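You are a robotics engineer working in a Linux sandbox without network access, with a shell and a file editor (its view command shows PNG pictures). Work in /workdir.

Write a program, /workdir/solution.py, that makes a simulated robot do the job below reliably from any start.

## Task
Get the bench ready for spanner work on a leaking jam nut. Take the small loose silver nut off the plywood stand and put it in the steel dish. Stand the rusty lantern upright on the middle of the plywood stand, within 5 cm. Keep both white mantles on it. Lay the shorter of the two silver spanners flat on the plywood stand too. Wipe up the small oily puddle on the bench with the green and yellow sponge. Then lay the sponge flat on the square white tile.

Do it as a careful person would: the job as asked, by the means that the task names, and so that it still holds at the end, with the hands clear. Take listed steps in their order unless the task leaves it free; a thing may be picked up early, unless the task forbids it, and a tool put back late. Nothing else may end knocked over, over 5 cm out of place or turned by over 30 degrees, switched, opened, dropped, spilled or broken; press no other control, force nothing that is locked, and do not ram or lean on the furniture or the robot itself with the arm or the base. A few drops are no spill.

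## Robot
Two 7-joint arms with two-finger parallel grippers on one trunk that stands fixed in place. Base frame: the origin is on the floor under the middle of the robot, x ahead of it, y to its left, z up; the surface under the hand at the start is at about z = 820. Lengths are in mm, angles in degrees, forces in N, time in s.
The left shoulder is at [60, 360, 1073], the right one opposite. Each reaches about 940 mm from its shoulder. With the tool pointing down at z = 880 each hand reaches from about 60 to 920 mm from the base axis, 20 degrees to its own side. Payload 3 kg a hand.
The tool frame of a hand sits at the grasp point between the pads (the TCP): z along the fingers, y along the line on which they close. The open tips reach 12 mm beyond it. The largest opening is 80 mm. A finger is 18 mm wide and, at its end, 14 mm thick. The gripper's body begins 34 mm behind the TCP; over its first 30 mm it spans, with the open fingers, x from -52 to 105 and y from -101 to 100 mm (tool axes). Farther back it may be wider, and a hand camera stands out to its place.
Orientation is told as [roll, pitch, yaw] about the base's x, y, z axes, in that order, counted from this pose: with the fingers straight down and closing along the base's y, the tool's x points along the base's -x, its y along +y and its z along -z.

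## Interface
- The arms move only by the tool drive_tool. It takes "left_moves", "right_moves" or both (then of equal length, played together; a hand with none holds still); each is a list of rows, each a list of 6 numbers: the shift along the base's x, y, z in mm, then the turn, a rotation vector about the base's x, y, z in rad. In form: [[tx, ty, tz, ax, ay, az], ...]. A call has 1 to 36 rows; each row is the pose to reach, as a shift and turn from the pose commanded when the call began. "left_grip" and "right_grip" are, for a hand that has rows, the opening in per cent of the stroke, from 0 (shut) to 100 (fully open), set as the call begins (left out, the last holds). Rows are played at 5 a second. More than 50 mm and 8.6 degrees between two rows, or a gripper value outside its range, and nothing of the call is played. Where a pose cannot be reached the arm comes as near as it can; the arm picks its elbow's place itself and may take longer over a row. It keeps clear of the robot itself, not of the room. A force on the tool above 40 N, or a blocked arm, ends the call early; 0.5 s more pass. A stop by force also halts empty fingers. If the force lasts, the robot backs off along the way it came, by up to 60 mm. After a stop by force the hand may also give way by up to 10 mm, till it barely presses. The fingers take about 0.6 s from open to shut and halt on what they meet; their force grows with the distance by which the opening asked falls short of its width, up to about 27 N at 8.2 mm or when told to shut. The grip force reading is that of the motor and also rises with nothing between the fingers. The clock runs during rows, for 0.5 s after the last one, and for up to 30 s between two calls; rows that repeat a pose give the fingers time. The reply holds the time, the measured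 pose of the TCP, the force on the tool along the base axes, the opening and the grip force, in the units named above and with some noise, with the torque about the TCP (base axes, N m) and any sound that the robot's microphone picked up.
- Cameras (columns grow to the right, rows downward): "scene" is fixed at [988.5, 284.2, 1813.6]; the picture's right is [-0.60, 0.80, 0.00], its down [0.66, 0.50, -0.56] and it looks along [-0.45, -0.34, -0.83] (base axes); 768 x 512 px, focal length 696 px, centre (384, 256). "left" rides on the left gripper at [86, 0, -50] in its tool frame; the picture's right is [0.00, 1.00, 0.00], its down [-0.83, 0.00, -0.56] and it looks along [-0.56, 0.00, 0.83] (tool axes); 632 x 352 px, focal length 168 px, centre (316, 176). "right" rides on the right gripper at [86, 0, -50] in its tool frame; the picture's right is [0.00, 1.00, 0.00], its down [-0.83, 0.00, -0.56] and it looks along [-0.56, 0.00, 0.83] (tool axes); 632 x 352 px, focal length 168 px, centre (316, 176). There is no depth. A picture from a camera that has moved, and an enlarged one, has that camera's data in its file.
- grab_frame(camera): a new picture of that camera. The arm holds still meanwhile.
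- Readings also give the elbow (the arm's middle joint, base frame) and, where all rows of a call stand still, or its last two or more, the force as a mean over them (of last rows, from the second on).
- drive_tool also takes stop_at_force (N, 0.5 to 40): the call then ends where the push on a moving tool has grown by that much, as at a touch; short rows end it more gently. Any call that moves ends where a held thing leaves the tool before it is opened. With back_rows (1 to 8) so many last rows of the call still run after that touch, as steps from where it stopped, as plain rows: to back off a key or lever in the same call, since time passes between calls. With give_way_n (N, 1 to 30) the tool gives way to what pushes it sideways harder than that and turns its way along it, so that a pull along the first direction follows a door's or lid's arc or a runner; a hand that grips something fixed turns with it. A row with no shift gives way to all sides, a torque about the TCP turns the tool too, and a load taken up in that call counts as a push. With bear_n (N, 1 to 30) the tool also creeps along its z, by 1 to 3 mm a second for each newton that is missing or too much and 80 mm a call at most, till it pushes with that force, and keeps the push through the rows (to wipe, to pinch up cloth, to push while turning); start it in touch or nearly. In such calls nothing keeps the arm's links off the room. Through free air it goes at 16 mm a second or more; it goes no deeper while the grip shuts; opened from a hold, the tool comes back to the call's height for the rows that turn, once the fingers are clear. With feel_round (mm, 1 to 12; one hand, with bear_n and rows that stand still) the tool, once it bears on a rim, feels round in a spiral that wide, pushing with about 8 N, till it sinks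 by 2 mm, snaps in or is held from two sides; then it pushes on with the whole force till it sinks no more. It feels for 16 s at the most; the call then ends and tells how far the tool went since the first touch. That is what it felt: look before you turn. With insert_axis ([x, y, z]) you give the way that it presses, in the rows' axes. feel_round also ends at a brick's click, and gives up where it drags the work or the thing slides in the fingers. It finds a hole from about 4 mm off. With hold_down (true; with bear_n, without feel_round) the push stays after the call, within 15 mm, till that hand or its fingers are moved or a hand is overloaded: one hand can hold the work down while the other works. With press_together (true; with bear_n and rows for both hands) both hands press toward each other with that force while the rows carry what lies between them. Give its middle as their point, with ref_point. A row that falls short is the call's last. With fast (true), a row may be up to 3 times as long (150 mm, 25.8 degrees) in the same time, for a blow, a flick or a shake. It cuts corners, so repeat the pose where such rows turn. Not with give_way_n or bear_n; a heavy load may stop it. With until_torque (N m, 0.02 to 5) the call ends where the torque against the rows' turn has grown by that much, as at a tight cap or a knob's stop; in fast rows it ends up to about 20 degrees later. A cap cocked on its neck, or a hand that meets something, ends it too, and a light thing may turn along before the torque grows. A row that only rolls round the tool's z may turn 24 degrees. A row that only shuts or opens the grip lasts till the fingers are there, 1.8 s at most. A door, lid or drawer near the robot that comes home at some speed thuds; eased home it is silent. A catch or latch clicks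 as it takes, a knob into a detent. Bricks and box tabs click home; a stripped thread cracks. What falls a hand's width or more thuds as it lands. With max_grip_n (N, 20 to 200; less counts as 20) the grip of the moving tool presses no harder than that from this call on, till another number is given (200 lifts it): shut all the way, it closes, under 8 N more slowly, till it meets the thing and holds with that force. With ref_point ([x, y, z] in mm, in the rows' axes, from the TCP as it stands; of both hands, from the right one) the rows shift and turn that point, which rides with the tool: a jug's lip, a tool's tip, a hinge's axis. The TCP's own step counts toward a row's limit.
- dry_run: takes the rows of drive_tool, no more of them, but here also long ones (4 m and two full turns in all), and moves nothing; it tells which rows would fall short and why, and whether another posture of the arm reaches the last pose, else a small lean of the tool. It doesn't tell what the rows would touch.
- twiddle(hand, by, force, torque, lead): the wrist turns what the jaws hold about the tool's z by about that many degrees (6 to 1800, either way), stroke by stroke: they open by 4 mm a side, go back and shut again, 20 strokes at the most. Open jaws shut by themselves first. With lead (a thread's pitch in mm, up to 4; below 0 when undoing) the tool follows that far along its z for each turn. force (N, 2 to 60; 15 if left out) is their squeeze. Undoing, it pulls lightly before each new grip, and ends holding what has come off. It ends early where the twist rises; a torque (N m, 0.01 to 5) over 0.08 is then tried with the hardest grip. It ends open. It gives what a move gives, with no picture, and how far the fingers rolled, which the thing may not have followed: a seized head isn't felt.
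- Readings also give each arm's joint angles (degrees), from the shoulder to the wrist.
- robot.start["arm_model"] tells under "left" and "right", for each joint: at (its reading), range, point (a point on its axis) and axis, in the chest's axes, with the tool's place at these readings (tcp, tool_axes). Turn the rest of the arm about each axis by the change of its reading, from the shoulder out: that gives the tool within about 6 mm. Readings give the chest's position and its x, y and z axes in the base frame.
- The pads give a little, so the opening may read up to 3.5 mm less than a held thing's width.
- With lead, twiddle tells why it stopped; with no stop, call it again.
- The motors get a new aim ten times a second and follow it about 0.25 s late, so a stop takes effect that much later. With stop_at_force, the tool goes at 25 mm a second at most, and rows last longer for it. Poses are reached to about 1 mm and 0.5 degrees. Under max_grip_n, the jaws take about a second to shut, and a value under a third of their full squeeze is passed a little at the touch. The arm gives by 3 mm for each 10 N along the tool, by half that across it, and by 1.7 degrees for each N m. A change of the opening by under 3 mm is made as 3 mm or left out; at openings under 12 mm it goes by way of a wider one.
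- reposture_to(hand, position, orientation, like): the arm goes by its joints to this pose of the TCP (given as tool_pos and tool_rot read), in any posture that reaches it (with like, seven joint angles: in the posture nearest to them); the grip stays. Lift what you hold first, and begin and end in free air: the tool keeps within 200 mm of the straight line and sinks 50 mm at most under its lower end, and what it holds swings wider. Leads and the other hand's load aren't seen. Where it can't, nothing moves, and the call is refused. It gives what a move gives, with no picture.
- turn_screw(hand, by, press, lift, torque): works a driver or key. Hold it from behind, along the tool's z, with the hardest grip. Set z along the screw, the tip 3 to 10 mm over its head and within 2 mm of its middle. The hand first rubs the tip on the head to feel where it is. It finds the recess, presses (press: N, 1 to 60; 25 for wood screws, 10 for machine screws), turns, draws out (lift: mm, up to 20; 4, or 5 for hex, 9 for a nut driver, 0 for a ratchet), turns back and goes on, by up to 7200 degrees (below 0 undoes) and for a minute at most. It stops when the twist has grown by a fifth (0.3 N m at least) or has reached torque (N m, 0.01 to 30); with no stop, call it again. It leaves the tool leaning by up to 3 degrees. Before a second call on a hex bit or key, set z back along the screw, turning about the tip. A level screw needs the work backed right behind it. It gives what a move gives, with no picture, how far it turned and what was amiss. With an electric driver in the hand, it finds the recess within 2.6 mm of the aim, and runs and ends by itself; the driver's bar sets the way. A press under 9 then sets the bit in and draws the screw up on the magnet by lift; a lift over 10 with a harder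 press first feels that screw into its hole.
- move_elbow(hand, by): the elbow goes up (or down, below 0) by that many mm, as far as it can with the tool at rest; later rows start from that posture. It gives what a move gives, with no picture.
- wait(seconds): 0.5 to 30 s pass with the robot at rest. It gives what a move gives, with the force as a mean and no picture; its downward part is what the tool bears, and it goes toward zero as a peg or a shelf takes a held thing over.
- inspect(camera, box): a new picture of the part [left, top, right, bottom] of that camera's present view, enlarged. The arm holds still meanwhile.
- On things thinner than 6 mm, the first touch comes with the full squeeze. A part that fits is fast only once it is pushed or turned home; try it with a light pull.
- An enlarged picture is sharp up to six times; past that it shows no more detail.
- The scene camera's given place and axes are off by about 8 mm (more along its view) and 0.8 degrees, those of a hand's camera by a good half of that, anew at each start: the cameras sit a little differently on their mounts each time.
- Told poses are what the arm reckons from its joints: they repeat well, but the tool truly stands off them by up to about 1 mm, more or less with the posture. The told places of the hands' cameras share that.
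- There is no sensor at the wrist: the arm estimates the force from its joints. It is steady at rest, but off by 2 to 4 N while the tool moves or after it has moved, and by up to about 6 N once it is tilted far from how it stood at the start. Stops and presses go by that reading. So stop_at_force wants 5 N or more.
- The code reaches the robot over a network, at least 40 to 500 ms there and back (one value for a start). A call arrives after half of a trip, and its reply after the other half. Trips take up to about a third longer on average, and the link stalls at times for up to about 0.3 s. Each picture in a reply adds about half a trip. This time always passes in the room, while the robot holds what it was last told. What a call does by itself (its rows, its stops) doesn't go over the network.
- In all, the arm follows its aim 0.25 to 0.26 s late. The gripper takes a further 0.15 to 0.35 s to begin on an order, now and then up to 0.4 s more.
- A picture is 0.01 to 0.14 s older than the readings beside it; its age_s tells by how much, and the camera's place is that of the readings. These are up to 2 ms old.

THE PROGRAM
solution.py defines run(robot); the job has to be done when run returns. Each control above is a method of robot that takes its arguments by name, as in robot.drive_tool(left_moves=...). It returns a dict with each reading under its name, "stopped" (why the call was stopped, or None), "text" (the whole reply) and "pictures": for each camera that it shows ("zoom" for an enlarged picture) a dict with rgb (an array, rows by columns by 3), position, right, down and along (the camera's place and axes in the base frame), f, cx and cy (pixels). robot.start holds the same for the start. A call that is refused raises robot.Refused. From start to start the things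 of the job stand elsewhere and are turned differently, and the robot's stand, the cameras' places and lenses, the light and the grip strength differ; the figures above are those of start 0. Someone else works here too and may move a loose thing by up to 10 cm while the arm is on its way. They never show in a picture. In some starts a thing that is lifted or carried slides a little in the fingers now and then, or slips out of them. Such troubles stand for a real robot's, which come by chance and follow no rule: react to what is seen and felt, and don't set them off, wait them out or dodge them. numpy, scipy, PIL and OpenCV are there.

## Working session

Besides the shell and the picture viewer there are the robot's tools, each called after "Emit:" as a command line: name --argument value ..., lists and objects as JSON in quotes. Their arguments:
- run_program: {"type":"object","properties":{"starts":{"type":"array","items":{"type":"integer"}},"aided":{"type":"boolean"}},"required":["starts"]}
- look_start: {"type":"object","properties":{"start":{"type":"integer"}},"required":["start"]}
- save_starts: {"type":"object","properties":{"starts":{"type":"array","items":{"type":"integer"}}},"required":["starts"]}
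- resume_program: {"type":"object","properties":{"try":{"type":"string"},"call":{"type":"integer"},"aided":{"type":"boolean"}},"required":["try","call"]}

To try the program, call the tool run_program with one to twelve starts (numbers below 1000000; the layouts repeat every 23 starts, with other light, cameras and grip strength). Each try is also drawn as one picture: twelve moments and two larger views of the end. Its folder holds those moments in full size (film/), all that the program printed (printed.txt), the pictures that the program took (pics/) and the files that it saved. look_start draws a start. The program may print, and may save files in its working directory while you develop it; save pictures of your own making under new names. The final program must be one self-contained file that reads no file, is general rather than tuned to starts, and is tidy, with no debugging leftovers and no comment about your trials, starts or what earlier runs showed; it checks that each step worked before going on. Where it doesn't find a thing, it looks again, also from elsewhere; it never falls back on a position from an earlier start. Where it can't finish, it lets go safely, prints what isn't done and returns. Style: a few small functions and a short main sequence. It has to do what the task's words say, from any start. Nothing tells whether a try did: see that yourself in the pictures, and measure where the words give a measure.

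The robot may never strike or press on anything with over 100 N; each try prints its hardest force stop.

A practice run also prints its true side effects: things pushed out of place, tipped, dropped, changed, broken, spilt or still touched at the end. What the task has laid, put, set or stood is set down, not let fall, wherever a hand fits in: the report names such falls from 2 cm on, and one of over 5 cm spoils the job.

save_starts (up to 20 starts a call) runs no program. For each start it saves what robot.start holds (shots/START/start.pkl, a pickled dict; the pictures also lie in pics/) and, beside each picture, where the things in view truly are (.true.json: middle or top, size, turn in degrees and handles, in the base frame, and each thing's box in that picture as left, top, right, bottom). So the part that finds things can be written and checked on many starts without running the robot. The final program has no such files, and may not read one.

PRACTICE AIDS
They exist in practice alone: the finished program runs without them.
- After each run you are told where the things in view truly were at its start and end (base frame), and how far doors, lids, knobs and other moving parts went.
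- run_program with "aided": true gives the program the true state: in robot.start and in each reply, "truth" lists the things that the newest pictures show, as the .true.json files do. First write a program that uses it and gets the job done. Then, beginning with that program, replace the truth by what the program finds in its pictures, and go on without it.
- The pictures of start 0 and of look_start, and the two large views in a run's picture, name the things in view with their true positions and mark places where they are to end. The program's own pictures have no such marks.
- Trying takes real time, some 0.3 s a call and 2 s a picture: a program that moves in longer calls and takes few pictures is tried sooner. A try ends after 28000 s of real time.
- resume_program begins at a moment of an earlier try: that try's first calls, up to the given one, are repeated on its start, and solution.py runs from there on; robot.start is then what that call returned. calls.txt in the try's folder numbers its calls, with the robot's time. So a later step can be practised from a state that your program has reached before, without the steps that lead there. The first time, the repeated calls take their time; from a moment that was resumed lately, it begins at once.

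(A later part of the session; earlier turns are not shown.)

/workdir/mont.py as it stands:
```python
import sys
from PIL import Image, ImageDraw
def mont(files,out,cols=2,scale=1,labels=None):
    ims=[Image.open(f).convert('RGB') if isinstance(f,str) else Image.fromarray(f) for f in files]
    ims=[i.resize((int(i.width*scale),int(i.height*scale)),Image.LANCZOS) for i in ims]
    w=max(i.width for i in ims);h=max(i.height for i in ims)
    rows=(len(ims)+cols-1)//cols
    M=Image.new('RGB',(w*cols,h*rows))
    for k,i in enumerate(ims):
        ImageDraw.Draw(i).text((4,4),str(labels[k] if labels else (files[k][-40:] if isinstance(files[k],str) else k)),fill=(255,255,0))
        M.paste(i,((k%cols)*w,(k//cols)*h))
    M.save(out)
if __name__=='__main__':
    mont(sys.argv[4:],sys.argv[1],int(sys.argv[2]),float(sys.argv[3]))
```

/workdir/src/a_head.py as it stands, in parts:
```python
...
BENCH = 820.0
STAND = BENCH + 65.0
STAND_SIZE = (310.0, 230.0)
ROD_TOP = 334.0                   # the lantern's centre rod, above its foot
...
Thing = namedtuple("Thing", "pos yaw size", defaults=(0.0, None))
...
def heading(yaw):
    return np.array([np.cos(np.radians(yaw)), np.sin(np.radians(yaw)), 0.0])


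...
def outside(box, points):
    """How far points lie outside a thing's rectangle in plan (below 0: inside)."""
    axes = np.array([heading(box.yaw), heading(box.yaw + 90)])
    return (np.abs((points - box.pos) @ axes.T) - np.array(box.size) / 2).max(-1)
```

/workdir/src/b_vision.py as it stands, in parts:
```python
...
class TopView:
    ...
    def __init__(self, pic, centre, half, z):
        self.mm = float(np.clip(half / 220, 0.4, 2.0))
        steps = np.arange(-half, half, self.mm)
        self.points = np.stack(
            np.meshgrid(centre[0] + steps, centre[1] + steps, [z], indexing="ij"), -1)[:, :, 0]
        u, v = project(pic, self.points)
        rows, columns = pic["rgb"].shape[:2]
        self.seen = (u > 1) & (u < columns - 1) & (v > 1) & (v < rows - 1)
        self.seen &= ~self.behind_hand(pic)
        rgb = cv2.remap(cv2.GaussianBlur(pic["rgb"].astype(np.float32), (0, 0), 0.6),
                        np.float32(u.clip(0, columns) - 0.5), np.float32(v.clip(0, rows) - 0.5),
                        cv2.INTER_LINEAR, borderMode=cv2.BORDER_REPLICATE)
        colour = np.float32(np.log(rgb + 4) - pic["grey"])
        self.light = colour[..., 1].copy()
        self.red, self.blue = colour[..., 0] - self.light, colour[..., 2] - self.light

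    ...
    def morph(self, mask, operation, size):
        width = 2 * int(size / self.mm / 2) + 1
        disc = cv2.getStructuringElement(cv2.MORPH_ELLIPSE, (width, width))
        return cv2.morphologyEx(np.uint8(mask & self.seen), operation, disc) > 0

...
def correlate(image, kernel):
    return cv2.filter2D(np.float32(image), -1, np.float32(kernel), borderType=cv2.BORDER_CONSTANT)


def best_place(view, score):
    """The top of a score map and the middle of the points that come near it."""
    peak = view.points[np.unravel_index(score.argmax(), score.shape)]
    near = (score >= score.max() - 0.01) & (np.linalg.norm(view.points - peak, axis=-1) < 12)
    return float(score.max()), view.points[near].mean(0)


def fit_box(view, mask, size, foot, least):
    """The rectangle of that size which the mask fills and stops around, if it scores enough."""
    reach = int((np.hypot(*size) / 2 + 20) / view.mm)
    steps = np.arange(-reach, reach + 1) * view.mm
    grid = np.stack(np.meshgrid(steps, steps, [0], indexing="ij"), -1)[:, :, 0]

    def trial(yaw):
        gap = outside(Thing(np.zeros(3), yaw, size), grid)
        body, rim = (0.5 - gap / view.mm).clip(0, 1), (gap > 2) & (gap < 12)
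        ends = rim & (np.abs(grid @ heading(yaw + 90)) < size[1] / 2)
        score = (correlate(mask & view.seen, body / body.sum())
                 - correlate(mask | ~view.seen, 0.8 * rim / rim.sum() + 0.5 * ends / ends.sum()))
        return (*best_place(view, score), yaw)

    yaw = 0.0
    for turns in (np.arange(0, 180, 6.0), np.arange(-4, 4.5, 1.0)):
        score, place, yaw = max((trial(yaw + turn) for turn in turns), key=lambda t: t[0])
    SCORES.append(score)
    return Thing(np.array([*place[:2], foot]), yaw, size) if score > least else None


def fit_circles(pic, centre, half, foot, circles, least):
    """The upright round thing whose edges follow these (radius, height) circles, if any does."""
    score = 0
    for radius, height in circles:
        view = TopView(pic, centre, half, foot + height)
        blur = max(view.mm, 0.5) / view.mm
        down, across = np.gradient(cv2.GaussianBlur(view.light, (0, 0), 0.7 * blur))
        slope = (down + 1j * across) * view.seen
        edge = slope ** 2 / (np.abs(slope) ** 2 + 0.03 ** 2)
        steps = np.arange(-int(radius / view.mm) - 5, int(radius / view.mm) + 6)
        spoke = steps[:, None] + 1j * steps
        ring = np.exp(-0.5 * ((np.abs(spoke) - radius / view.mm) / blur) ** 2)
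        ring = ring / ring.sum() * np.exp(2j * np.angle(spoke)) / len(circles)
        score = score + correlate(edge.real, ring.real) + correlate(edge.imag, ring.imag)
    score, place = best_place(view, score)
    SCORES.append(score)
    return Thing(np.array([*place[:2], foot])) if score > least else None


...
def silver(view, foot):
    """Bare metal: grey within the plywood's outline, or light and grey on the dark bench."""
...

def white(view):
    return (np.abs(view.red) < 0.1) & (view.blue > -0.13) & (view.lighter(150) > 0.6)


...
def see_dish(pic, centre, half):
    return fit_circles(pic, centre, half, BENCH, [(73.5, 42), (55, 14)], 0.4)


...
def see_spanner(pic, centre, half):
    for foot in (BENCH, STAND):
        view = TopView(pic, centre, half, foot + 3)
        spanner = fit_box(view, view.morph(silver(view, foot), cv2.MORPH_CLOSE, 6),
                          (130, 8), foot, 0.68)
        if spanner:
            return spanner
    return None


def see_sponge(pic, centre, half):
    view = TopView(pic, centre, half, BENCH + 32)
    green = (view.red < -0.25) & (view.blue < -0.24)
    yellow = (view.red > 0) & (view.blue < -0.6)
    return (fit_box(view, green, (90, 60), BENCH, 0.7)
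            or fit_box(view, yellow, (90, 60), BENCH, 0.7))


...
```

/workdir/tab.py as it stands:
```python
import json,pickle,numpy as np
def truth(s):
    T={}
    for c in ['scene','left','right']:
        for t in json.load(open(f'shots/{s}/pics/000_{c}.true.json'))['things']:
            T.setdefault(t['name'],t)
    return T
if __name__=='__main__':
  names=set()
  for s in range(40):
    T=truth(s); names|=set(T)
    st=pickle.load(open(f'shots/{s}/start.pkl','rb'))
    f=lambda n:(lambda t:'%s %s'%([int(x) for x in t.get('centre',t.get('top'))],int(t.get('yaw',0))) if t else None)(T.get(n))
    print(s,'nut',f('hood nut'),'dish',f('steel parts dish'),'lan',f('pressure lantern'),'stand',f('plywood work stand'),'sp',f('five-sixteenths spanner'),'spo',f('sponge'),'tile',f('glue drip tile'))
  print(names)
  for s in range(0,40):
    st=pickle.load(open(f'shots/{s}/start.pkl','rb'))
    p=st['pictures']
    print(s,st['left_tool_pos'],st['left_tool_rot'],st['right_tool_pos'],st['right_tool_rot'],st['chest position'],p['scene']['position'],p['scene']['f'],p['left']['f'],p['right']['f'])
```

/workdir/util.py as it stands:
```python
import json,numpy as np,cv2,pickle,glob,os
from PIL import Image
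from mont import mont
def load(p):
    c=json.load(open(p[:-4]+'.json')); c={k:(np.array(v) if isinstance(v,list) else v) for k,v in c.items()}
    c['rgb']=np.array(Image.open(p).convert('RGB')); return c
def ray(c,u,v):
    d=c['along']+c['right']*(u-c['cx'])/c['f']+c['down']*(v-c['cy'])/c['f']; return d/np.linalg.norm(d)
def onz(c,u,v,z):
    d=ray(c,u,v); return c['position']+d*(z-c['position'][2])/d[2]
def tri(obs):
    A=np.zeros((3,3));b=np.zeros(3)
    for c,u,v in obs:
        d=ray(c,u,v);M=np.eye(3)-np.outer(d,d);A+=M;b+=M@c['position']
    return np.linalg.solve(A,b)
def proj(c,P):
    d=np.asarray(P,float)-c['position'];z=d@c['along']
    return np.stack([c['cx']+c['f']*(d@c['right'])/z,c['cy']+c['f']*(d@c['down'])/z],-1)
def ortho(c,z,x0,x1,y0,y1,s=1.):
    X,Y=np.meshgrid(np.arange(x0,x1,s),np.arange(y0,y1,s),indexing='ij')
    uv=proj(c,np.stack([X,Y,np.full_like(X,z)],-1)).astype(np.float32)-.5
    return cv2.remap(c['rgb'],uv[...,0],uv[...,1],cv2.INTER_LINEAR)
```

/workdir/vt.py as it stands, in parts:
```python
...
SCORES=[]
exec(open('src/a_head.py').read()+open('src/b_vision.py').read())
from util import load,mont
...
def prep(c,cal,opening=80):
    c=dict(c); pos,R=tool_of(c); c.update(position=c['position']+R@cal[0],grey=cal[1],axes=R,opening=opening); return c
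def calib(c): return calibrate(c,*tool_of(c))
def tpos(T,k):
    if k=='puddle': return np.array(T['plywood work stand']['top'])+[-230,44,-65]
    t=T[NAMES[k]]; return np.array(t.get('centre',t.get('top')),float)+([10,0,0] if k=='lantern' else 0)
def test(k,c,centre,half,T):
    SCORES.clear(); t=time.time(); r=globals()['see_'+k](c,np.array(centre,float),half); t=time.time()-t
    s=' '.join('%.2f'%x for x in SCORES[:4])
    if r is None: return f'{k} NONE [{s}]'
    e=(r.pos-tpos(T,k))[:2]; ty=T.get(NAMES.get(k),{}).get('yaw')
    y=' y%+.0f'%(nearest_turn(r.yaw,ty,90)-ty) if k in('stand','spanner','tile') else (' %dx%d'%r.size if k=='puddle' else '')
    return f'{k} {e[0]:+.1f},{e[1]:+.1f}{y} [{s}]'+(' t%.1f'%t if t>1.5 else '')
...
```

View /workdir/view/a.png

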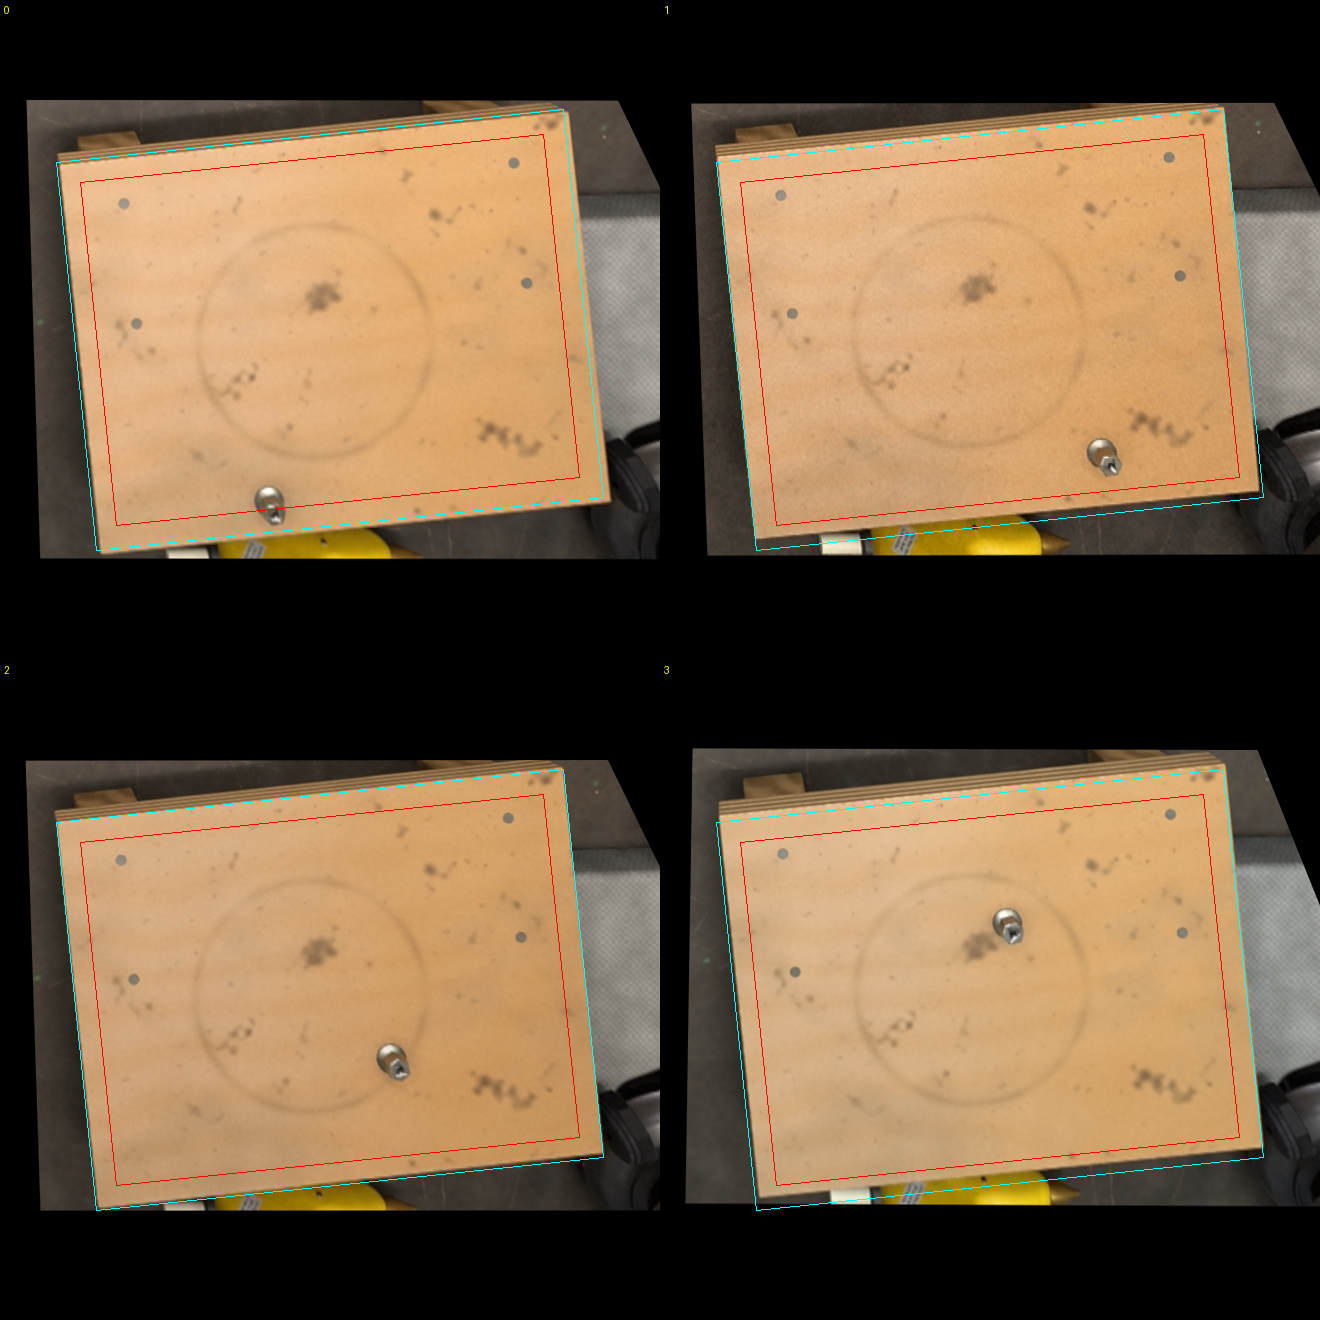

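```bash
cd /workdir && sed -n '/^def run/,$p' runs/005_start13/solution.py; cat runs/005_start13/printed.txt | cut -c1-260 | head -40; echo ------; sed -n '/^def run/,$p' runs/003_start15/solution.py; cut -c1-220 runs/003_start15/printed.txt | head -70
```

```text
def run(robot):
    L, R = Arm(robot,'left'), Arm(robot,'right'); M=robot.start['arm_model']['left']
    def rep(tag):
        q=L.last['left_joint angles']; p,a,t,Q=fk(M,q); print(tag,L.mpos,q,'elbow',L.last['left_elbow'],'sw %.1f'%swivel(p),'fkerr',(t-L.mpos).round(1),p[4].round())
    def dry(A,p,Q): 
        r=robot.dry_run(**{A.side+'_moves':[list(map(float,np.r_[np.array(p)-A.pos,Rot.from_matrix(Q@A.R.T).as_rotvec()]))]}); print(p,r['text'][-420:],list(r.keys()))
    dry(R,[799,141,900],orient(34,25)); dry(R,[785,132,900],orient(34,25)); dry(R,[866,94,900],orient(30,25))
    R.move([420,-250,1130],orient(55,45))
    L.move(L.pos+[0,0,30]); rep('up')
    L.move([720,160,1200],orient(-10,10)); rep('over')
    L.move([790,141,1030],orient(-10,10)); rep('hover')
    robot.grab_frame(camera='right');robot.grab_frame(camera='scene')
    q=ik(M,L.last['left_joint angles'],L.pos,L.R,-50); print(q)
    r=robot.reposture_to(hand='left',position=list(map(float,L.pos)),orientation=rpy(L.R),like=list(map(float,q))); L.take(r); rep('rep'); print(r['clock'])
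    for z in (1000,970,940,910):
        L.move([799,141,z],step=10); rep('down')
    c=robot.grab_frame(camera='right')['pictures']['right']; zoom(robot,'right',c,[550,220,1100],100); robot.grab_frame(camera='scene')
    L.move(hold=15); rep('hold')
    L.move([799,141,940],step=3,stop_at_force=6); rep('saf')
    L.move([720,-50,940],step=20); rep('aside')
    L.move([720,-50,1050],step=20); rep('up')
    L.move([600,0,1250],step=40); rep('up')
    L.move([400,300,1300],step=40); rep('home')
[799, 141, 900] right hand would fall short: row 1 (row 1: the arm is stretched; short by 11.0 mm and 1.0 degrees; no clear posture reaches the last pose from here) ['stopped', 'text', 'right hand would fall short', 'truth', 'pictures']
[785, 132, 900] every row is in reach ['stopped', 'text', 'every row is in reach', 'truth', 'pictures']
[866, 94, 900] right hand would fall short: row 1 (row 1: the arm is stretched; short by 68.0 mm and 5.0 degrees; no clear posture reaches the last pose from here) ['stopped', 'text', 'right hand would fall short', 'truth', 'pictures']
up [ 464.4  141.6 1269. ] [17.1, -17.3, 9.3, 107.9, 2.8, 89.2, 26.0] elbow [40.0, 352.0, 1399.0] sw -4.1 fkerr [-0.3 -0.3 -0.2] [ 385.  180. 1476.]
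over [ 720.   160.  1200.8] [12.7, 18.3, 5.6, 77.7, -3.2, 74.2, 8.4] elbow [231.0, 312.9, 1346.8] sw 2.0 fkerr [ 0.2 -0.4  0.1] [ 603.  194. 1390.]
hover [ 789.6  140.8 1030.6] [13.4, 35.9, 4.8, 75.4, -4.8, 58.9, 9.3] elbow [303.0, 295.0, 1281.1] sw 2.9 fkerr [ 0.6  1.2 -0.4] [ 673.  177. 1219.]
[ 56.48615323  55.28837274 -65.40514839  72.36491146  51.82750614
  71.50760684 -15.42349304]
rep [ 789.9  140.6 1030.4] [55.2, 53.0, -61.9, 72.6, 48.4, 70.0, -14.2] elbow [276.9, 175.0, 1232.0] sw -46.2 fkerr [0.1 0.1 0.6] [ 668.  141. 1220.]
13.0
down [799.1 141.1 999.7] [53.1, 55.5, -59.5, 71.5, 49.4, 67.9, -14.3] elbow [287.1, 175.0, 1217.1] sw -46.1 fkerr [-0.1 -0.   0.5] [ 678.  141. 1189.]
down [799.  140.8 970.1] [53.0, 56.8, -57.7, 73.2, 50.1, 64.8, -15.0] elbow [289.0, 172.0, 1209.1] sw -45.5 fkerr [-0.1 -0.3  0. ] [ 678.  139. 1159.]
down [799.  141.2 940.3] [53.3, 59.3, -57.6, 74.3, 52.8, 62.7, -16.3] elbow [292.0, 165.9, 1195.9] sw -46.8 fkerr [0.  0.6 0.2] [ 678.  138. 1130.]
down [798.8 141.1 910.4] [52.7, 61.0, -55.6, 74.9, 53.6, 60.0, -16.7] elbow [295.0, 163.0, 1184.9] sw -46.2 fkerr [-0.1  0.1  0.1] [ 678.  137. 1100.]
hold [798.7 141.1 910.1] [52.7, 61.0, -55.6, 74.9, 53.6, 60.0, -16.7] elbow [295.0, 163.0, 1184.9] sw -46.2 fkerr [0.  0.1 0.4] [ 678.  137. 1100.]
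saf [798.8 141.  940.5] [52.9, 58.6, -56.5, 74.4, 51.7, 62.2, -15.9] elbow [292.0, 166.9, 1199.0] sw -45.6 fkerr [-0.1 -0.3  0.3] [ 677.  138. 1130.]
aside [719.7 -49.5 939.4] [67.7, 60.4, -57.0, 71.5, 49.5, 63.0, 1.7] elbow [236.9, 111.8, 1190.0] sw -47.0 fkerr [-0.1 -0.4  0.9] [ 599.  -26. 1129.]
up [ 719.9  -49.5 1050.2] [66.3, 54.8, -60.8, 63.9, 45.2, 74.1, 4.6] elbow [239.0, 131.3, 1221.9] sw -47.3 fkerr [-0.6 -0.6  0.4] [ 600.  -22. 1239.]
up [6.0040e+02 9.0000e-01 1.2496e+03] [93.1, 32.1, -81.7, 78.8, 31.1, 85.1, 6.3] elbow [132.1, 177.9, 1334.1] sw -39.6 fkerr [-0.5 -0.3  0.3] [ 481.   32. 1438.]
home [ 399.4  300.2 1299.8] [133.6, 53.6, -150.7, 123.5, 29.4, 96.3, -30.4] elbow [-56.9, 179.0, 1317.8] sw -52.6 fkerr [ 0.4  0.1 -0.1] [ 283.  276. 1490.]
------
def run(robot):
    L, Rr = Arm(robot,'left'), Arm(robot,'right')
    lan = np.array([500.,250,0])
    t=time.time()
    r = L.move([400,250,1330], orient(0,0))
    print(r['text']); print({k:v['rgb'].shape for k,v in r['pictures'].items()}, r.keys(), time.time()-t)
    sc = robot.grab_frame(camera='scene')['pictures']['scene']
    z = zoom(robot,'scene',sc,[500,250,990],160); print({k:(v if k!='rgb' else v.shape) for k,v in z.items()})
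    z = zoom(robot,'scene',sc,[500,250,1090],70); print({k:(v if k!='rgb' else v.shape) for k,v in z.items()})
    for p,R in [([400,250,1230],orient(0,30)),([380,250,1150],orient(0,40)),([450,100,1130],orient(60,30)),([500,60,1020],orient(0,0))]:
        print(robot.dry_run(left_moves=[list(map(float,np.r_[np.array(p)-L.pos,Rot.from_matrix(R@L.R.T).as_rotvec()]))])['text'][-500:])
    r = L.move([400,250,1230], orient(0,30))
    c = robot.grab_frame(camera='left')['pictures']['left']
    z = zoom(robot,'left',c,[500,250,1030],90); print({k:(v if k!='rgb' else v.shape) for k,v in z.items()})
    z = robot.inspect(camera='left',box=[0,0,632,352])['pictures']['zoom']; print({k:(v if k!='rgb' else v.shape) for k,v in z.items()})
    z = robot.inspect(camera='left',box=[200,50,300,150])['pictures']['zoom']; print({k:(v if k!='rgb' else v.shape) for k,v in z.items()})
    z = robot.inspect(camera='left',box=[200,50,420,150])['pictures']['zoom']; print({k:(v if k!='rgb' else v.shape) for k,v in z.items()})
    r = Rr.move([440,-50,1080], orient(75,35))
    c = robot.grab_frame(camera='right')['pictures']['right']
    z = zoom(robot,'right',c,[500,250,990],100)
    print(r['text'])
clock: 1.3
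left_tool_pos: [400.2, 250.1, 1329.9]
left_tool_rot: [-0.1, -0.2, 0.0]
left_force: [0.1, -1.1, -0.8]
left_ft_torque: [0.06, -0.18, -0.04]
left_opening: 80.0
left_grip_force: 0.0
left_joint angles: [9.1, -31.6, 5.7, 110.9, 3.1, 100.4, 14.4]
left_elbow: [-36.0, 367.1, 1385.1]
right_tool_pos: [531.9, -218.3, 1198.1]
right_tool_rot: [0.0, 0.0, 0.0]
right_force: [-1.4, 0.2, 0.0]
right_ft_torque: [-0.05, -0.22, 0.0]
right_opening: 80.0
right_grip_force: 0.0
right_joint angles: [8.1, -12.7, 7.8, 113.9, 1.7, 78.7, 15.3]
right_elbow: [67.8, -348.0, 1399.1]
left joints allow a turn about the tool's z of: [310.0, -190.0]
chest position: [0.3, -0.2, 1073.0]
chest axes: [[1.0, 0.0001, -0.0003], [-0.0001, 1.0, 0.0001], [0.0003, -0.0001, 1.0]]
{} dict_keys(['stopped', 'text', 'clock', 'left_tool_pos', 'left_tool_rot', 'left_force', 'left_ft_torque', 'left_opening', 'left_grip_force', 'left_joint angles', 'left_elbow', 'right_tool_pos', 'right_tool_rot', 'right
{'position': array([1094.9,  509. , 1502.4]), 'right': array([-0.6606,  0.7508,  0.    ]), 'down': array([ 0.4101,  0.3609, -0.8376]), 'along': array([-0.6288, -0.5533, -0.5463]), 'f': 1122.5, 'cx': 153.6, 'cy': 128.0, '
{'position': array([1094.9,  509. , 1502.4]), 'right': array([-0.6606,  0.7508,  0.    ]), 'down': array([ 0.4101,  0.3609, -0.8376]), 'along': array([-0.6288, -0.5533, -0.5463]), 'f': 2565.6, 'cx': -299.9, 'cy': 230.4, 
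every row is in reach
every row is in reach
every row is in reach
every row is in reach
{'position': array([ 299.8,  249.9, 1230.5]), 'right': array([-0.0023,  1.    , -0.0012]), 'down': array([0.4353, 0.002 , 0.9002]), 'along': array([ 0.9002,  0.0015, -0.4353]), 'f': 328.8, 'cx': 318.0, 'cy': 291.4, 'age_
{'position': array([ 299.9,  249.9, 1230.5]), 'right': array([-0.0021,  1.    , -0.0012]), 'down': array([0.4354, 0.002 , 0.9002]), 'along': array([ 0.9002,  0.0014, -0.4354]), 'f': 168.1, 'cx': 316.0, 'cy': 176.0, 'age_
{'position': array([ 299.8,  249.9, 1230.5]), 'right': array([-0.0021,  1.    , -0.0011]), 'down': array([0.4355, 0.0019, 0.9002]), 'along': array([ 0.9002,  0.0013, -0.4355]), 'f': 591.9, 'cx': 548.3, 'cy': 443.5, 'age_
{'position': array([ 299.8,  249.9, 1230.4]), 'right': array([-0.002 ,  1.    , -0.0011]), 'down': array([0.4356, 0.0019, 0.9001]), 'along': array([ 0.9002,  0.0013, -0.4356]), 'f': 483.0, 'cx': 333.2, 'cy': 394.3, 'age_
clock: 7.8
left_tool_pos: [399.8, 250.2, 1230.2]
left_tool_rot: [0.0, -29.9, 0.2]
left_force: [1.3, -2.0, -2.2]
left_ft_torque: [0.5, 0.08, 0.03]
left_opening: 80.0
left_grip_force: 0.1
left_joint angles: [9.1, -55.1, 9.6, 149.9, -0.5, 55.9, 16.9]
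left_elbow: [-152.1, 380.2, 1319.9]
right_tool_pos: [440.1, -49.8, 1079.7]
right_tool_rot: [0.1, -34.9, 75.0]
right_force: [-2.1, -1.1, 2.3]
right_ft_torque: [-0.08, 0.06, -0.05]
right_opening: 80.0
right_grip_force: 0.0
right_joint angles: [40.2, -19.8, -3.6, 146.9, 40.8, 31.0, -70.0]
right_elbow: [41.0, -383.0, 1398.0]
right joints allow a turn about the tool's z of: [200.0, -210.0]
chest position: [0.0, -0.1, 1073.0]
chest axes: [[1.0, 0.0, 0.0], [0.0, 1.0, 0.0], [0.0, 0.0, 1.0]]
```

```bash
cd /workdir && python - <<'E'
from tab import *
for s in range(23):
    T=truth(s); f=lambda n:(lambda t:'%4d,%4d y%4d'%(*t.get('centre',t.get('top'))[:2],t.get('yaw',0)) if t else '      None     ')(T.get(n))
    n=T.get('hood nut'); d=np.hypot(n['centre'][0]-60,n['centre'][1]+360) if n else 0
    print('%2d'%s,'st',f('plywood work stand')[:9],'nut',f('hood nut')[:9],'%4d'%d,'lan',f('pressure lantern'),'dish',f('steel parts dish')[:9],'sp',f('five-sixteenths spanner'),'spo',f('sponge'),'tile',f('glue drip tile'))
E
```

```text
 0 st  700,  81 nut  811,  37  849 lan  440, 300 y -90 dish  389,-226 sp  359, -45 y -36 spo  303,  89 y   0 tile  761,-286 y-174
 1 st  700,  81 nut  786, 157  891 lan  440, 300 y -90 dish  353,-271 sp  361,  32 y-162 spo  298, 142 y   0 tile  833,-281 y -92
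 2 st  700,  81 nut  747, 121  838 lan  440, 300 y -90 dish  443,-231 sp  479, -14 y  88 spo  324, -36 y   0 tile  801,-250 y 163
 3 st  750,  31 nut  710,  41  763 lan  490, 250 y -90 dish  471,-313 sp  464,-144 y -55 spo  363, -28 y   0 tile  785,-284 y  86
 4 st  750, -19 nut  686,  81  765 lan  490, 200 y -90 dish  450,-360 sp  398,-112 y  94 spo  400,  27 y   0 tile  823,-338 y 150
 5 st  750,  81 nut  667, 151  793 lan  490, 300 y -90 dish  465,-349 sp  435, -39 y 142 spo  363,  77 y   0 tile  806,-236 y -24
 6 st  750,  31 nut  817,  13  843 lan  490, 250 y -90 dish  458,-303 sp  394,-112 y-160 spo  369,  14 y   0 tile  831,-271 y -76
 7 st  700,  31 nut  705,  10  743 lan  440, 250 y -90 dish  375,-292 sp  315, -91 y 135 spo  309,  54 y   0 tile  728,-246 y  10
 8 st  750,  31 nut  709,  77  782 lan  490, 250 y -90 dish  428,-299 sp  360,-106 y  90 spo  501, -72 y   0 tile  806,-273 y  49
 9 st  800,  31 nut  815,  -4  834 lan  540, 250 y -90 dish  494,-296 sp  536, -52 y-130 spo  411,  35 y   0 tile  873,-315 y-149
10 st  700,  81 nut  758, 140  858 lan  440, 300 y -90 dish  412,-335 sp  306, -67 y 103 spo  344,  70 y   0 tile  815,-236 y-169
11 st  800,  81 nut  866,  94  925 lan  540, 300 y -90 dish  498,-274 sp  482, -40 y-171 spo  434, 126 y   0 tile  838,-356 y 139
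12 st  800, -19 nut  840, -78  829 lan  540, 200 y -90 dish  470,-378 sp  515, -95 y -15 spo  432,  59 y   0 tile  839,-345 y -75
13 st  750,  31 nut  799, 141  892 lan  490, 250 y -90 dish  501,-278 sp  351,-171 y  98 spo  463, -71 y   0 tile  822,-254 y  99
14 st  750,  81 nut  632,  86  725 lan  490, 300 y -90 dish  388,-319 sp  428,  -9 y 111 spo  364, 136 y   0 tile  860,-218 y-177
15 st  750,  31 nut  750, -50  756 lan  490, 250 y -90 dish  465,-274 sp  478, -47 y  39 spo  397,  74 y   0 tile  779,-258 y  84
16 st  800,  81 nut  820, 165  923 lan  540, 300 y -90 dish  535,-362 sp  444, -31 y  64 spo  443, 130 y   0 tile  882,-267 y-110
17 st  700, -19 nut  814,  42  854 lan  440, 200 y -90 dish  454,-491 sp  371,-167 y   3 spo  323, -43 y   0 tile  718,-389 y  98
18 st  700,  31 nut  657,  55  727 lan  440, 250 y -90 dish  344,-324 sp  447,-230 y  90 spo  328,  59 y   0 tile  739,-386 y 136
19 st  750,  81 nut  770, 218  915 lan  490, 300 y -90 dish  401,-295 sp  379, -40 y -10 spo  535,  -6 y   0 tile  818,-209 y  45
20 st  750,  31 nut  765, 133  860 lan  490, 250 y -90 dish  447,-267 sp  467,-129 y   4 spo  422, -40 y   0 tile  850,-238 y 104
21 st  700,  31 nut  712, 110  803 lan  440, 250 y -90 dish  373,-398 sp  301,-206 y -85 spo  384, -86 y   0 tile  762,-243 y 144
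22 st  700, -19 nut  787,  53  836 lan  440, 200 y -90 dish  435,-440 sp  448,-107 y-180 spo  311, -24 y   0 tile  745,-307 y -99
```

```bash
cd /workdir && python - <<'E'
from tab import *
T=truth(0)
for s in (3,9,12,19): 
    st=np.array(truth(s)['plywood work stand']['top'])
    for k,t in truth(s).items():
        if k not in T and 'centre' in t: t=dict(t); t['centre']=list(np.array(t['centre'])-st+[700,81,885]); T[k]=t
for k,t in T.items(): print(k,[int(v) for v in t.get('centre',t.get('top',[0]))],t.get('size'),t.get('yaw'),t.get('foot_top_z'))
E
sed -n '/^def run/,$p' runs/004_start15/solution.py | cut -c1-240; grep -n -i "stopped" runs/004_start15/printed.txt | head
```

```text
hood nut [811, 37, 890] [19.0, 18.0, 10.0] 96.0 [885.0, 895.0]
steel parts dish [389, -226, 841] [150.0, 146.0, 42.0] -173.0 [820.0, 862.0]
pressure lantern [440, 300, 987] [151.0, 171.0, 334.0] -90.0 [820.0, 1154.0]
plywood work stand [700, 81, 885] [310.0, 230.0] -84.0 None
five-sixteenths spanner [359, -45, 822] [132.0, 17.0, 5.0] -36.0 [820.0, 825.0]
sponge [303, 89, 836] None None None
glue drip tile [761, -286, 823] [90.0, 90.0, 6.0] -174.0 [820.0, 826.0]
right mantle holder [451, 279, 1047] None None None
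left mantle holder [451, 322, 1047] None None None
lantern mantle [451, 281, 1023] [26.0, 20.0, 37.0] -90.0 [1004.0, 1042.0]
looped generator tube [430, 296, 1004] [11.0, 30.0, 100.0] -90.0 [954.0, 1054.0]
lantern bail [470, 258, 938] None None None
fuel valve wheel [454, 224, 924] None None None
long gas lighter [636, -333, 829] [226.0, 27.0, 19.0] -90.0 [820.0, 839.0]
lighter trigger [624, -309, 829] None None None
generator jam nut [442, 293, 958] None None None
filler cap [363, 297, 903] [22.0, 22.0, 18.0] -90.0 [894.0, 912.0]
hard foam pad [730, 322, 840] [165.0, 190.0, 40.0] -90.0 [820.0, 860.0]
stove knob [800, 279, 878] [36.0, 36.0, 18.0] -69.0 [860.0, 896.0]
brass hand pump [580, -230, 830] [20.0, 24.0, 120.0] 90.0 [820.0, 840.0]
pump plunger [580, -300, 830] None None None
def run(robot):
    L, R = Arm(robot,'left'), Arm(robot,'right')
    def shot(P,half=90):
        sc = robot.grab_frame(camera='scene')['pictures']['scene']; zoom(robot,'scene',sc,P,half)
    L.move([350,300,1260],orient(-20,20))
    nut=np.array([750,-50,890.])
    R.move([750,-50,1000],orient(24,0),grip=50); R.move([750,-50,915])
    R.move([750,-50,890],stop_at_force=6,step=3); rep('touch',R)
    R.move(R.pos+[0,0,2]); R.move(grip=0,hold=4); rep('nut',R)
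    R.move([750,-50,960]); rep('nut up',R); robot.grab_frame(camera='right')
    R.move([465,-274,960],orient(0,0)); R.move([465,-274,850]); R.move([465,-274,825],stop_at_force=6,step=3); rep('dish touch',R)
    shot([465,-274,860])
    R.move(R.pos+[0,0,1]);R.move(grip=45,hold=4); R.move([465,-274,1000]); robot.grab_frame(camera='right')
    Q=orient(-22,35); z=Q[:,2]; g=np.array([500,250,1120.])
    L.move(g-z*70,Q,grip=70); robot.grab_frame(camera='left'); L.move(g,step=20); rep('at rod',L); robot.grab_frame(camera='left')
    L.move(grip=0,hold=6); rep('rod',L); shot(g)
    L.move(g+[0,0,15],step=3,hold=3); rep('lift',L)
    L.move(g+[0,0,85],step=10,hold=3); rep('lift',L); robot.grab_frame(camera='left'); shot(g-[0,0,50],200)
    L.move([765,51,1205],step=15,hold=3); rep('over',L); robot.grab_frame(camera='left')
    L.move([765,51,1175],step=2,stop_at_force=8); rep('down',L)
    L.move(hold=3); rep('rest',L)
    L.move(grip=70,hold=4); rep('open',L); L.move(L.pos-z*80,step=20); L.move([350,300,1260])
    R.move([478,-47,950],orient(39,0),grip=40); R.move([478,-47,845]); R.move([478,-47,825],stop_at_force=6,step=3); rep('touch',R)
    R.move(R.pos+[0,0,1.5]); R.move(grip=0,hold=4); rep('spanner',R); R.move([478,-47,950]); rep('spanner up',R); robot.grab_frame(camera='right')
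    R.move([600,-130,950],orient(60,0)); R.move([675,-72,920]); shot([675,-72,960],200); R.move([675,-72,890],stop_at_force=6,step=3); rep('touch',R)
    R.move(grip=30,hold=4); R.move([665,-90,950]); R.move([500,-150,1000])
    R.move([397,74,950],orient(-43,0),grip=100); R.move([397,74,842],step=20); R.move(grip=55,hold=5); rep('sponge',R); shot([397,74,850])
    R.move([397,74,920]); rep('sponge up',R); robot.grab_frame(camera='right')
    R.move([420,75,1000],orient(6,0)); c=robot.grab_frame(camera='right')['pictures']['right']; zoom(robot,'right',c,[520,75,820],60)
    R.move([525,5,860]); R.move([525,5,830],stop_at_force=6,step=3); rep('touch',R)
    R.move([513,140,R.pos[2]],step=10,bear_n=6); rep('wipe',R); R.pos=R.mpos.copy()
    R.move(R.pos+[0,0,50]);R.move([420,75,1000]); c=robot.grab_frame(camera='right')['pictures']['right']; zoom(robot,'right',c,[520,75,820],60); shot([520,75,820],60)
    R.move([525,5,860]); R.move([525,5,830],stop_at_force=6,step=3); rep('touch',R)
    for p in ([513,140],[525,5],[513,140]):
        R.move([*p,R.pos[2]],step=10,bear_n=6); rep('wipe',R); R.pos=R.mpos.copy()
    R.move(R.pos+[0,0,50]);R.move([420,75,1000]); c=robot.grab_frame(camera='right')['pictures']['right']; zoom(robot,'right',c,[520,75,820],60); shot([520,75,820],60)
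    R.move([500,-258,950]);R.move([779,-258,900],orient(-6,0)); R.move([779,-258,862]); R.move([779,-258,835],stop_at_force=5,step=3); rep('touch',R)
    R.move(grip=100,hold=4); R.move([760,-258,1000]); robot.grab_frame(camera='right')
1:stopped stopped in row 9 (right hand): the force on the tool changed by as much as was asked; the commanded pose now lies on the row's line, as far along as the tool got
2:touch t 7.7 [750.3 -50.  897.6] F [-0.5  0.1  2.1] T [-0.12, 0.03, 0.0] open 40.0 gf 0.1 stopped in row 9 (right hand): the force on the tool changed by as much as was asked; the commanded pose now lies on the row's line, as far along as the tool got ["stopped in row 9 (right hand): the force on the tool changed by as much as was asked; the commanded pose now lies on the row's line, as far along as the tool got"]
5:stopped stopped in row 2 (right hand): the force on the tool changed by as much as was asked; the commanded pose now lies on the row's line, as far along as the tool got
6:dish touch t 16.5 [ 464.6 -273.9  848.7] F [-1.   0.3  1.8] T [-0.19, -0.01, 0.02] open 15.2 gf 27.3 stopped in row 2 (right hand): the force on the tool changed by as much as was asked; the commanded pose now lies on the row's line, as far along as the tool got ["stopped in row 2 (right hand): the force on the tool changed by as much as was asked; the commanded pose now lies on the row's line, as far along as the tool got"]
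12:stopped stopped in row 13 (left hand): the force on the tool changed by as much as was asked; the commanded pose now lies on the row's line, as far along as the tool got
13:down t 41.5 [ 764.9   51.4 1184.3] F [ 0.2 -1.1 -6.1] T [0.3, -0.04, 0.02] open 4.8 gf 27.4 stopped in row 13 (left hand): the force on the tool changed by as much as was asked; the commanded pose now lies on the row's line, as far along as the tool got ["stopped in row 13 (left hand): the force on the tool changed by as much as was asked; the commanded pose now lies on the row's line, as far along as the tool got"]
16:stopped stopped in row 6 (right hand): the force on the tool changed by as much as was asked; the commanded pose now lies on the row's line, as far along as the tool got
17:touch t 54.3 [478.  -47.5 832.6] F [-2.3  2.4  1.7] T [-0.32, -0.19, 0.09] open 32.2 gf 0.0 stopped in row 6 (right hand): the force on the tool changed by as much as was asked; the commanded pose now lies on the row's line, as far along as the tool got ["stopped in row 6 (right hand): the force on the tool changed by as much as was asked; the commanded pose now lies on the row's line, as far along as the tool got"]
20:stopped stopped in row 10 (right hand): the force on the tool changed by as much as was asked; the commanded pose now lies on the row's line, as far along as the tool got
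21:touch t 64.0 [674.9 -71.3 898.8] F [-1.1  1.   2.3] T [-0.21, -0.05, 0.08] open 7.8 gf 26.7 stopped in row 10 (right hand): the force on the tool changed by as much as was asked; the commanded pose now lies on the row's line, as far along as the tool got ["stopped in row 10 (right hand): the force on the tool changed by as much as was asked; the commanded pose now lies on the row's line, as far along as the tool got"]
```

```bash
cd /workdir && python - <<'E'
import re
h=open('src/a_head.py').read()
h=h.replace("STAND_SIZE = (310.0, 230.0)","DISH_FLOOR = BENCH + 14.0\nTILE_TOP = BENCH + 6.0\nSTAND_SIZE = (340.0, 260.0)")
open('src/a_head.py','w').write(h)
v=open('src/b_vision.py').read()
a=v.index("def fit_box"); b=v.index("def fit_circles")
v=v[:a]+'''def fit_box(view, mask, size, foot, least):
    """The rectangle of that size which the mask fills and stops around, if it scores enough."""
    reach = int((np.hypot(*size) / 2 + 14) / view.mm)

    def trial(part, yaw):
        mm = view.mm * part[0].step
        steps = np.arange(-(reach // part[0].step), reach // part[0].step + 1) * mm
        grid = np.stack(np.meshgrid(steps, steps, [0], indexing="ij"), -1)[:, :, 0]
        gap = outside(Thing(np.zeros(3), yaw, size), grid)
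        body, rim = (0.5 - gap / mm).clip(0, 1), (gap > 2) & (gap < 12)
        ends = rim & (np.abs(grid @ heading(yaw + 90)) < size[1] / 2)
        kernel = body / body.sum() - 0.8 * rim / rim.sum() - 0.5 * ends / ends.sum()
        filled = np.where(view.seen, mask, 0.4)[part]
        return (*best_place(view.points[part], correlate(filled, kernel)), yaw)

    coarse = (slice(0, None, max(1, int(min(size[1] / 4, 6) / view.mm))),) * 2
    _, place, yaw = max((trial(coarse, yaw) for yaw in range(0, 180, 6)), key=lambda t: t[0])
    cell = ((place - view.points[0, 0])[:2] / view.mm).astype(int)
    fine = tuple(slice(max(0, i - reach - 10), i + reach + 10, 1) for i in cell)
    score, place, yaw = max((trial(fine, yaw + turn) for turn in range(-4, 5)), key=lambda t: t[0])
    SCORES.append(score)
    return Thing(np.array([*place[:2], foot]), yaw, size) if score > least else None


'''+v[b:]
v=v.replace('''def best_place(view, score):
    """The top of a score map and the middle of the points that come near it."""
    peak = view.points[np.unravel_index(score.argmax(), score.shape)]
    near = (score >= score.max() - 0.01) & (np.linalg.norm(view.points - peak, axis=-1) < 12)
    return float(score.max()), view.points[near].mean(0)''','''def best_place(points, score):
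    """The top of a score map and the middle of the points that come near it."""
    near = points[score >= score.max() - 0.01]
    peak = points[np.unravel_index(score.argmax(), score.shape)]
    return float(score.max()), near[np.linalg.norm(near - peak, axis=-1) < 12].mean(0)''')
v=v.replace("score, place = best_place(view, score)","score, place = best_place(view.points, score)")
v=v.replace("[(73.5, 42), (55, 14)], 0.4","[(74.5, 42), (62.5, 14)], 0.4")
v=v.replace("np.clip(half / 220, 0.4, 2.0)","np.clip(half / 180, 0.4, 2.0)")
v=v.replace('''        spanner = fit_box(view, view.morph(silver(view, foot), cv2.MORPH_CLOSE, 6),
                          (130, 8), foot, 0.68)''','''        # Counting green in makes a steel tube on a green handle too long to pass.
        mask = view.morph(silver(view, foot) | green(view), cv2.MORPH_CLOSE, 6)
        spanner = fit_box(view, mask, (130, 8), foot, 0.68)''')
v=v.replace('''def white(view):''','''def green(view):
    return (view.red < -0.2) & (view.red < view.blue + 0.1)


def white(view):''')
v=v.replace('''    green = (view.red < -0.25) & (view.blue < -0.24)
    yellow = (view.red > 0) & (view.blue < -0.6)
    return (fit_box(view, green, (90, 60), BENCH, 0.7)''','''    yellow = (view.red > 0) & (view.blue < -0.6)
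    return (fit_box(view, green(view) & (view.blue < -0.24), (90, 60), BENCH, 0.7)''')
open('src/b_vision.py','w').write(v)
E
python vt.py
```

```text
46 [ 1.5   1.25 -3.25] [ 2.5  0.5 -6. ]
  far   stand +0.0,+3.0 y+0 [0.97] | dish +1.0,+0.0 [0.70] | spanner +1.0,+3.0 y+1 [0.89] t1.8 | sponge +4.0,+3.0 [0.76] | tile +2.0,+2.0 y+0 [0.90] | puddle +7.4,+4.4 71x39 [] | nut +2.2,+2.6 [0.43] | lantern NONE [0.40 0.27]
  close nut +0.7,+0.3 [0.43] | dish +1.7,+1.2 [0.71] | spanner +0.3,+1.4 y-1 [0.88] | sponge +0.0,+0.4 [0.99] | tile +1.7,+0.5 y+1 [1.00] | puddle +5.2,-0.2 78x45 [] | lantern +0.0,+0.0 [0.52]
47 [ 0.25 -4.25  2.  ] [-0.5   2.    0.25]
  far   stand -7.0,-1.0 y+0 [0.98] | dish -5.0,+0.0 [0.68] | spanner -3.0,+2.0 y+0 [0.91] t1.7 | sponge -1.0,+4.0 [0.84] | tile -9.0,+1.0 y-1 [0.97] | puddle +5.0,-2.0 86x46 [] | nut -4.8,-2.4 [0.39] | lantern NONE [0.38 0.26]
  close nut -1.3,-1.8 [0.36] | dish -1.1,+0.4 [0.77] | spanner +1.2,-0.3 y-1 [0.89] | sponge -0.3,-2.3 [1.00] | tile -1.2,+0.3 y+0 [1.00] | puddle +3.0,-7.1 91x57 [] | lantern NONE [0.49 0.19]
48 [-5.25  0.5  11.  ] [-0.75 -0.5   1.  ]
  far   stand -3.3,-0.3 y+0 [0.98] | dish +1.0,-3.0 [0.72] | spanner -1.0,-1.0 y+2 [0.90] t1.6 | sponge +0.0,+1.0 [0.88] | tile +1.0,+0.0 y+0 [0.93] | puddle +5.3,+1.0 74x46 [] | nut -2.1,+0.1 [0.37] | lantern NONE [0.39 0.25]
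  close nut -0.2,+0.0 [0.39] | dish +0.7,+0.7 [0.72] | spanner +0.3,+0.9 y+0 [0.87] | sponge -0.8,-0.3 [0.99] | tile +0.1,+0.6 y+0 [1.00] | puddle +4.2,-1.8 80x47 [] | lantern -0.6,+0.0 [0.54]
49 [ 5.   -1.75 -5.  ] [ 3.75 -5.75  2.25]
  far   stand -8.7,+1.7 y+0 [0.97] | dish -3.0,+1.0 [0.64] | spanner -6.0,+3.0 y+1 [0.87] t1.6 | sponge -4.0,+4.0 [0.96] | tile -7.0,+2.0 y+1 [0.95] | puddle +2.2,+1.6 77x42 [] | nut -5.0,+0.8 [0.44] | lantern NONE [0.32 0.27]
  close nut -1.1,-1.3 [0.35] | dish -1.8,+0.7 [0.74] | spanner -1.8,+0.5 y-1 [0.88] | sponge -1.7,-1.4 [1.00] | tile -1.6,+0.4 y+0 [1.00] | puddle +1.9,-1.8 80x47 [] | lantern -0.3,+0.0 [0.54]
```

```bash
cd /workdir && cat > t4.py <<'E'
from vt import *
import util
ims=[]
for s in (46,47,49):
    D=pickle.load(open(f'runs/006_start{s}/data.pkl','rb')); T=D['puddle'][1]; cl=calib(D['L'][0])
    p=tpos(T,'lantern')
    for k in ('L','Lz','lan'):
        c=prep(D[k][0],cl,56 if k=='lan' else 80)
        im=util.ortho(c,820+243,p[0]-100,p[0]+100,p[1]-100,p[1]+100,1/2).copy()
        for r in (57,71.2):
            for a in range(0,360,10): cv2.circle(im,(int(200+2*r*np.cos(np.radians(a))),int(200+2*r*np.sin(np.radians(a)))),1,(0,255,255),-1)
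        ims.append(im)
        out=[]
        for half in ((380,) if k!='lan' else (110,240)):
            out.append(test('lantern',c,[520,230] if k!='lan' else p,half,T))
        print(s,k,out)
mont(ims,'view/a.png',3,1)
E
python t4.py
```

```text
46 L ['lantern NONE [0.40 0.27]']
46 Lz ['lantern NONE [0.40 0.22]']
46 lan ['lantern +0.0,+0.0 [0.52]', 'lantern NONE [0.45 0.16]']
47 L ['lantern NONE [0.38 0.24]']
47 Lz ['lantern NONE [0.38 0.23]']
47 lan ['lantern NONE [0.49 0.19]', 'lantern NONE [0.43 0.19]']
49 L ['lantern NONE [0.32 0.27]']
49 Lz ['lantern NONE [0.31 0.27]']
49 lan ['lantern -0.3,+0.0 [0.54]', 'lantern NONE [0.46 0.19]']
```

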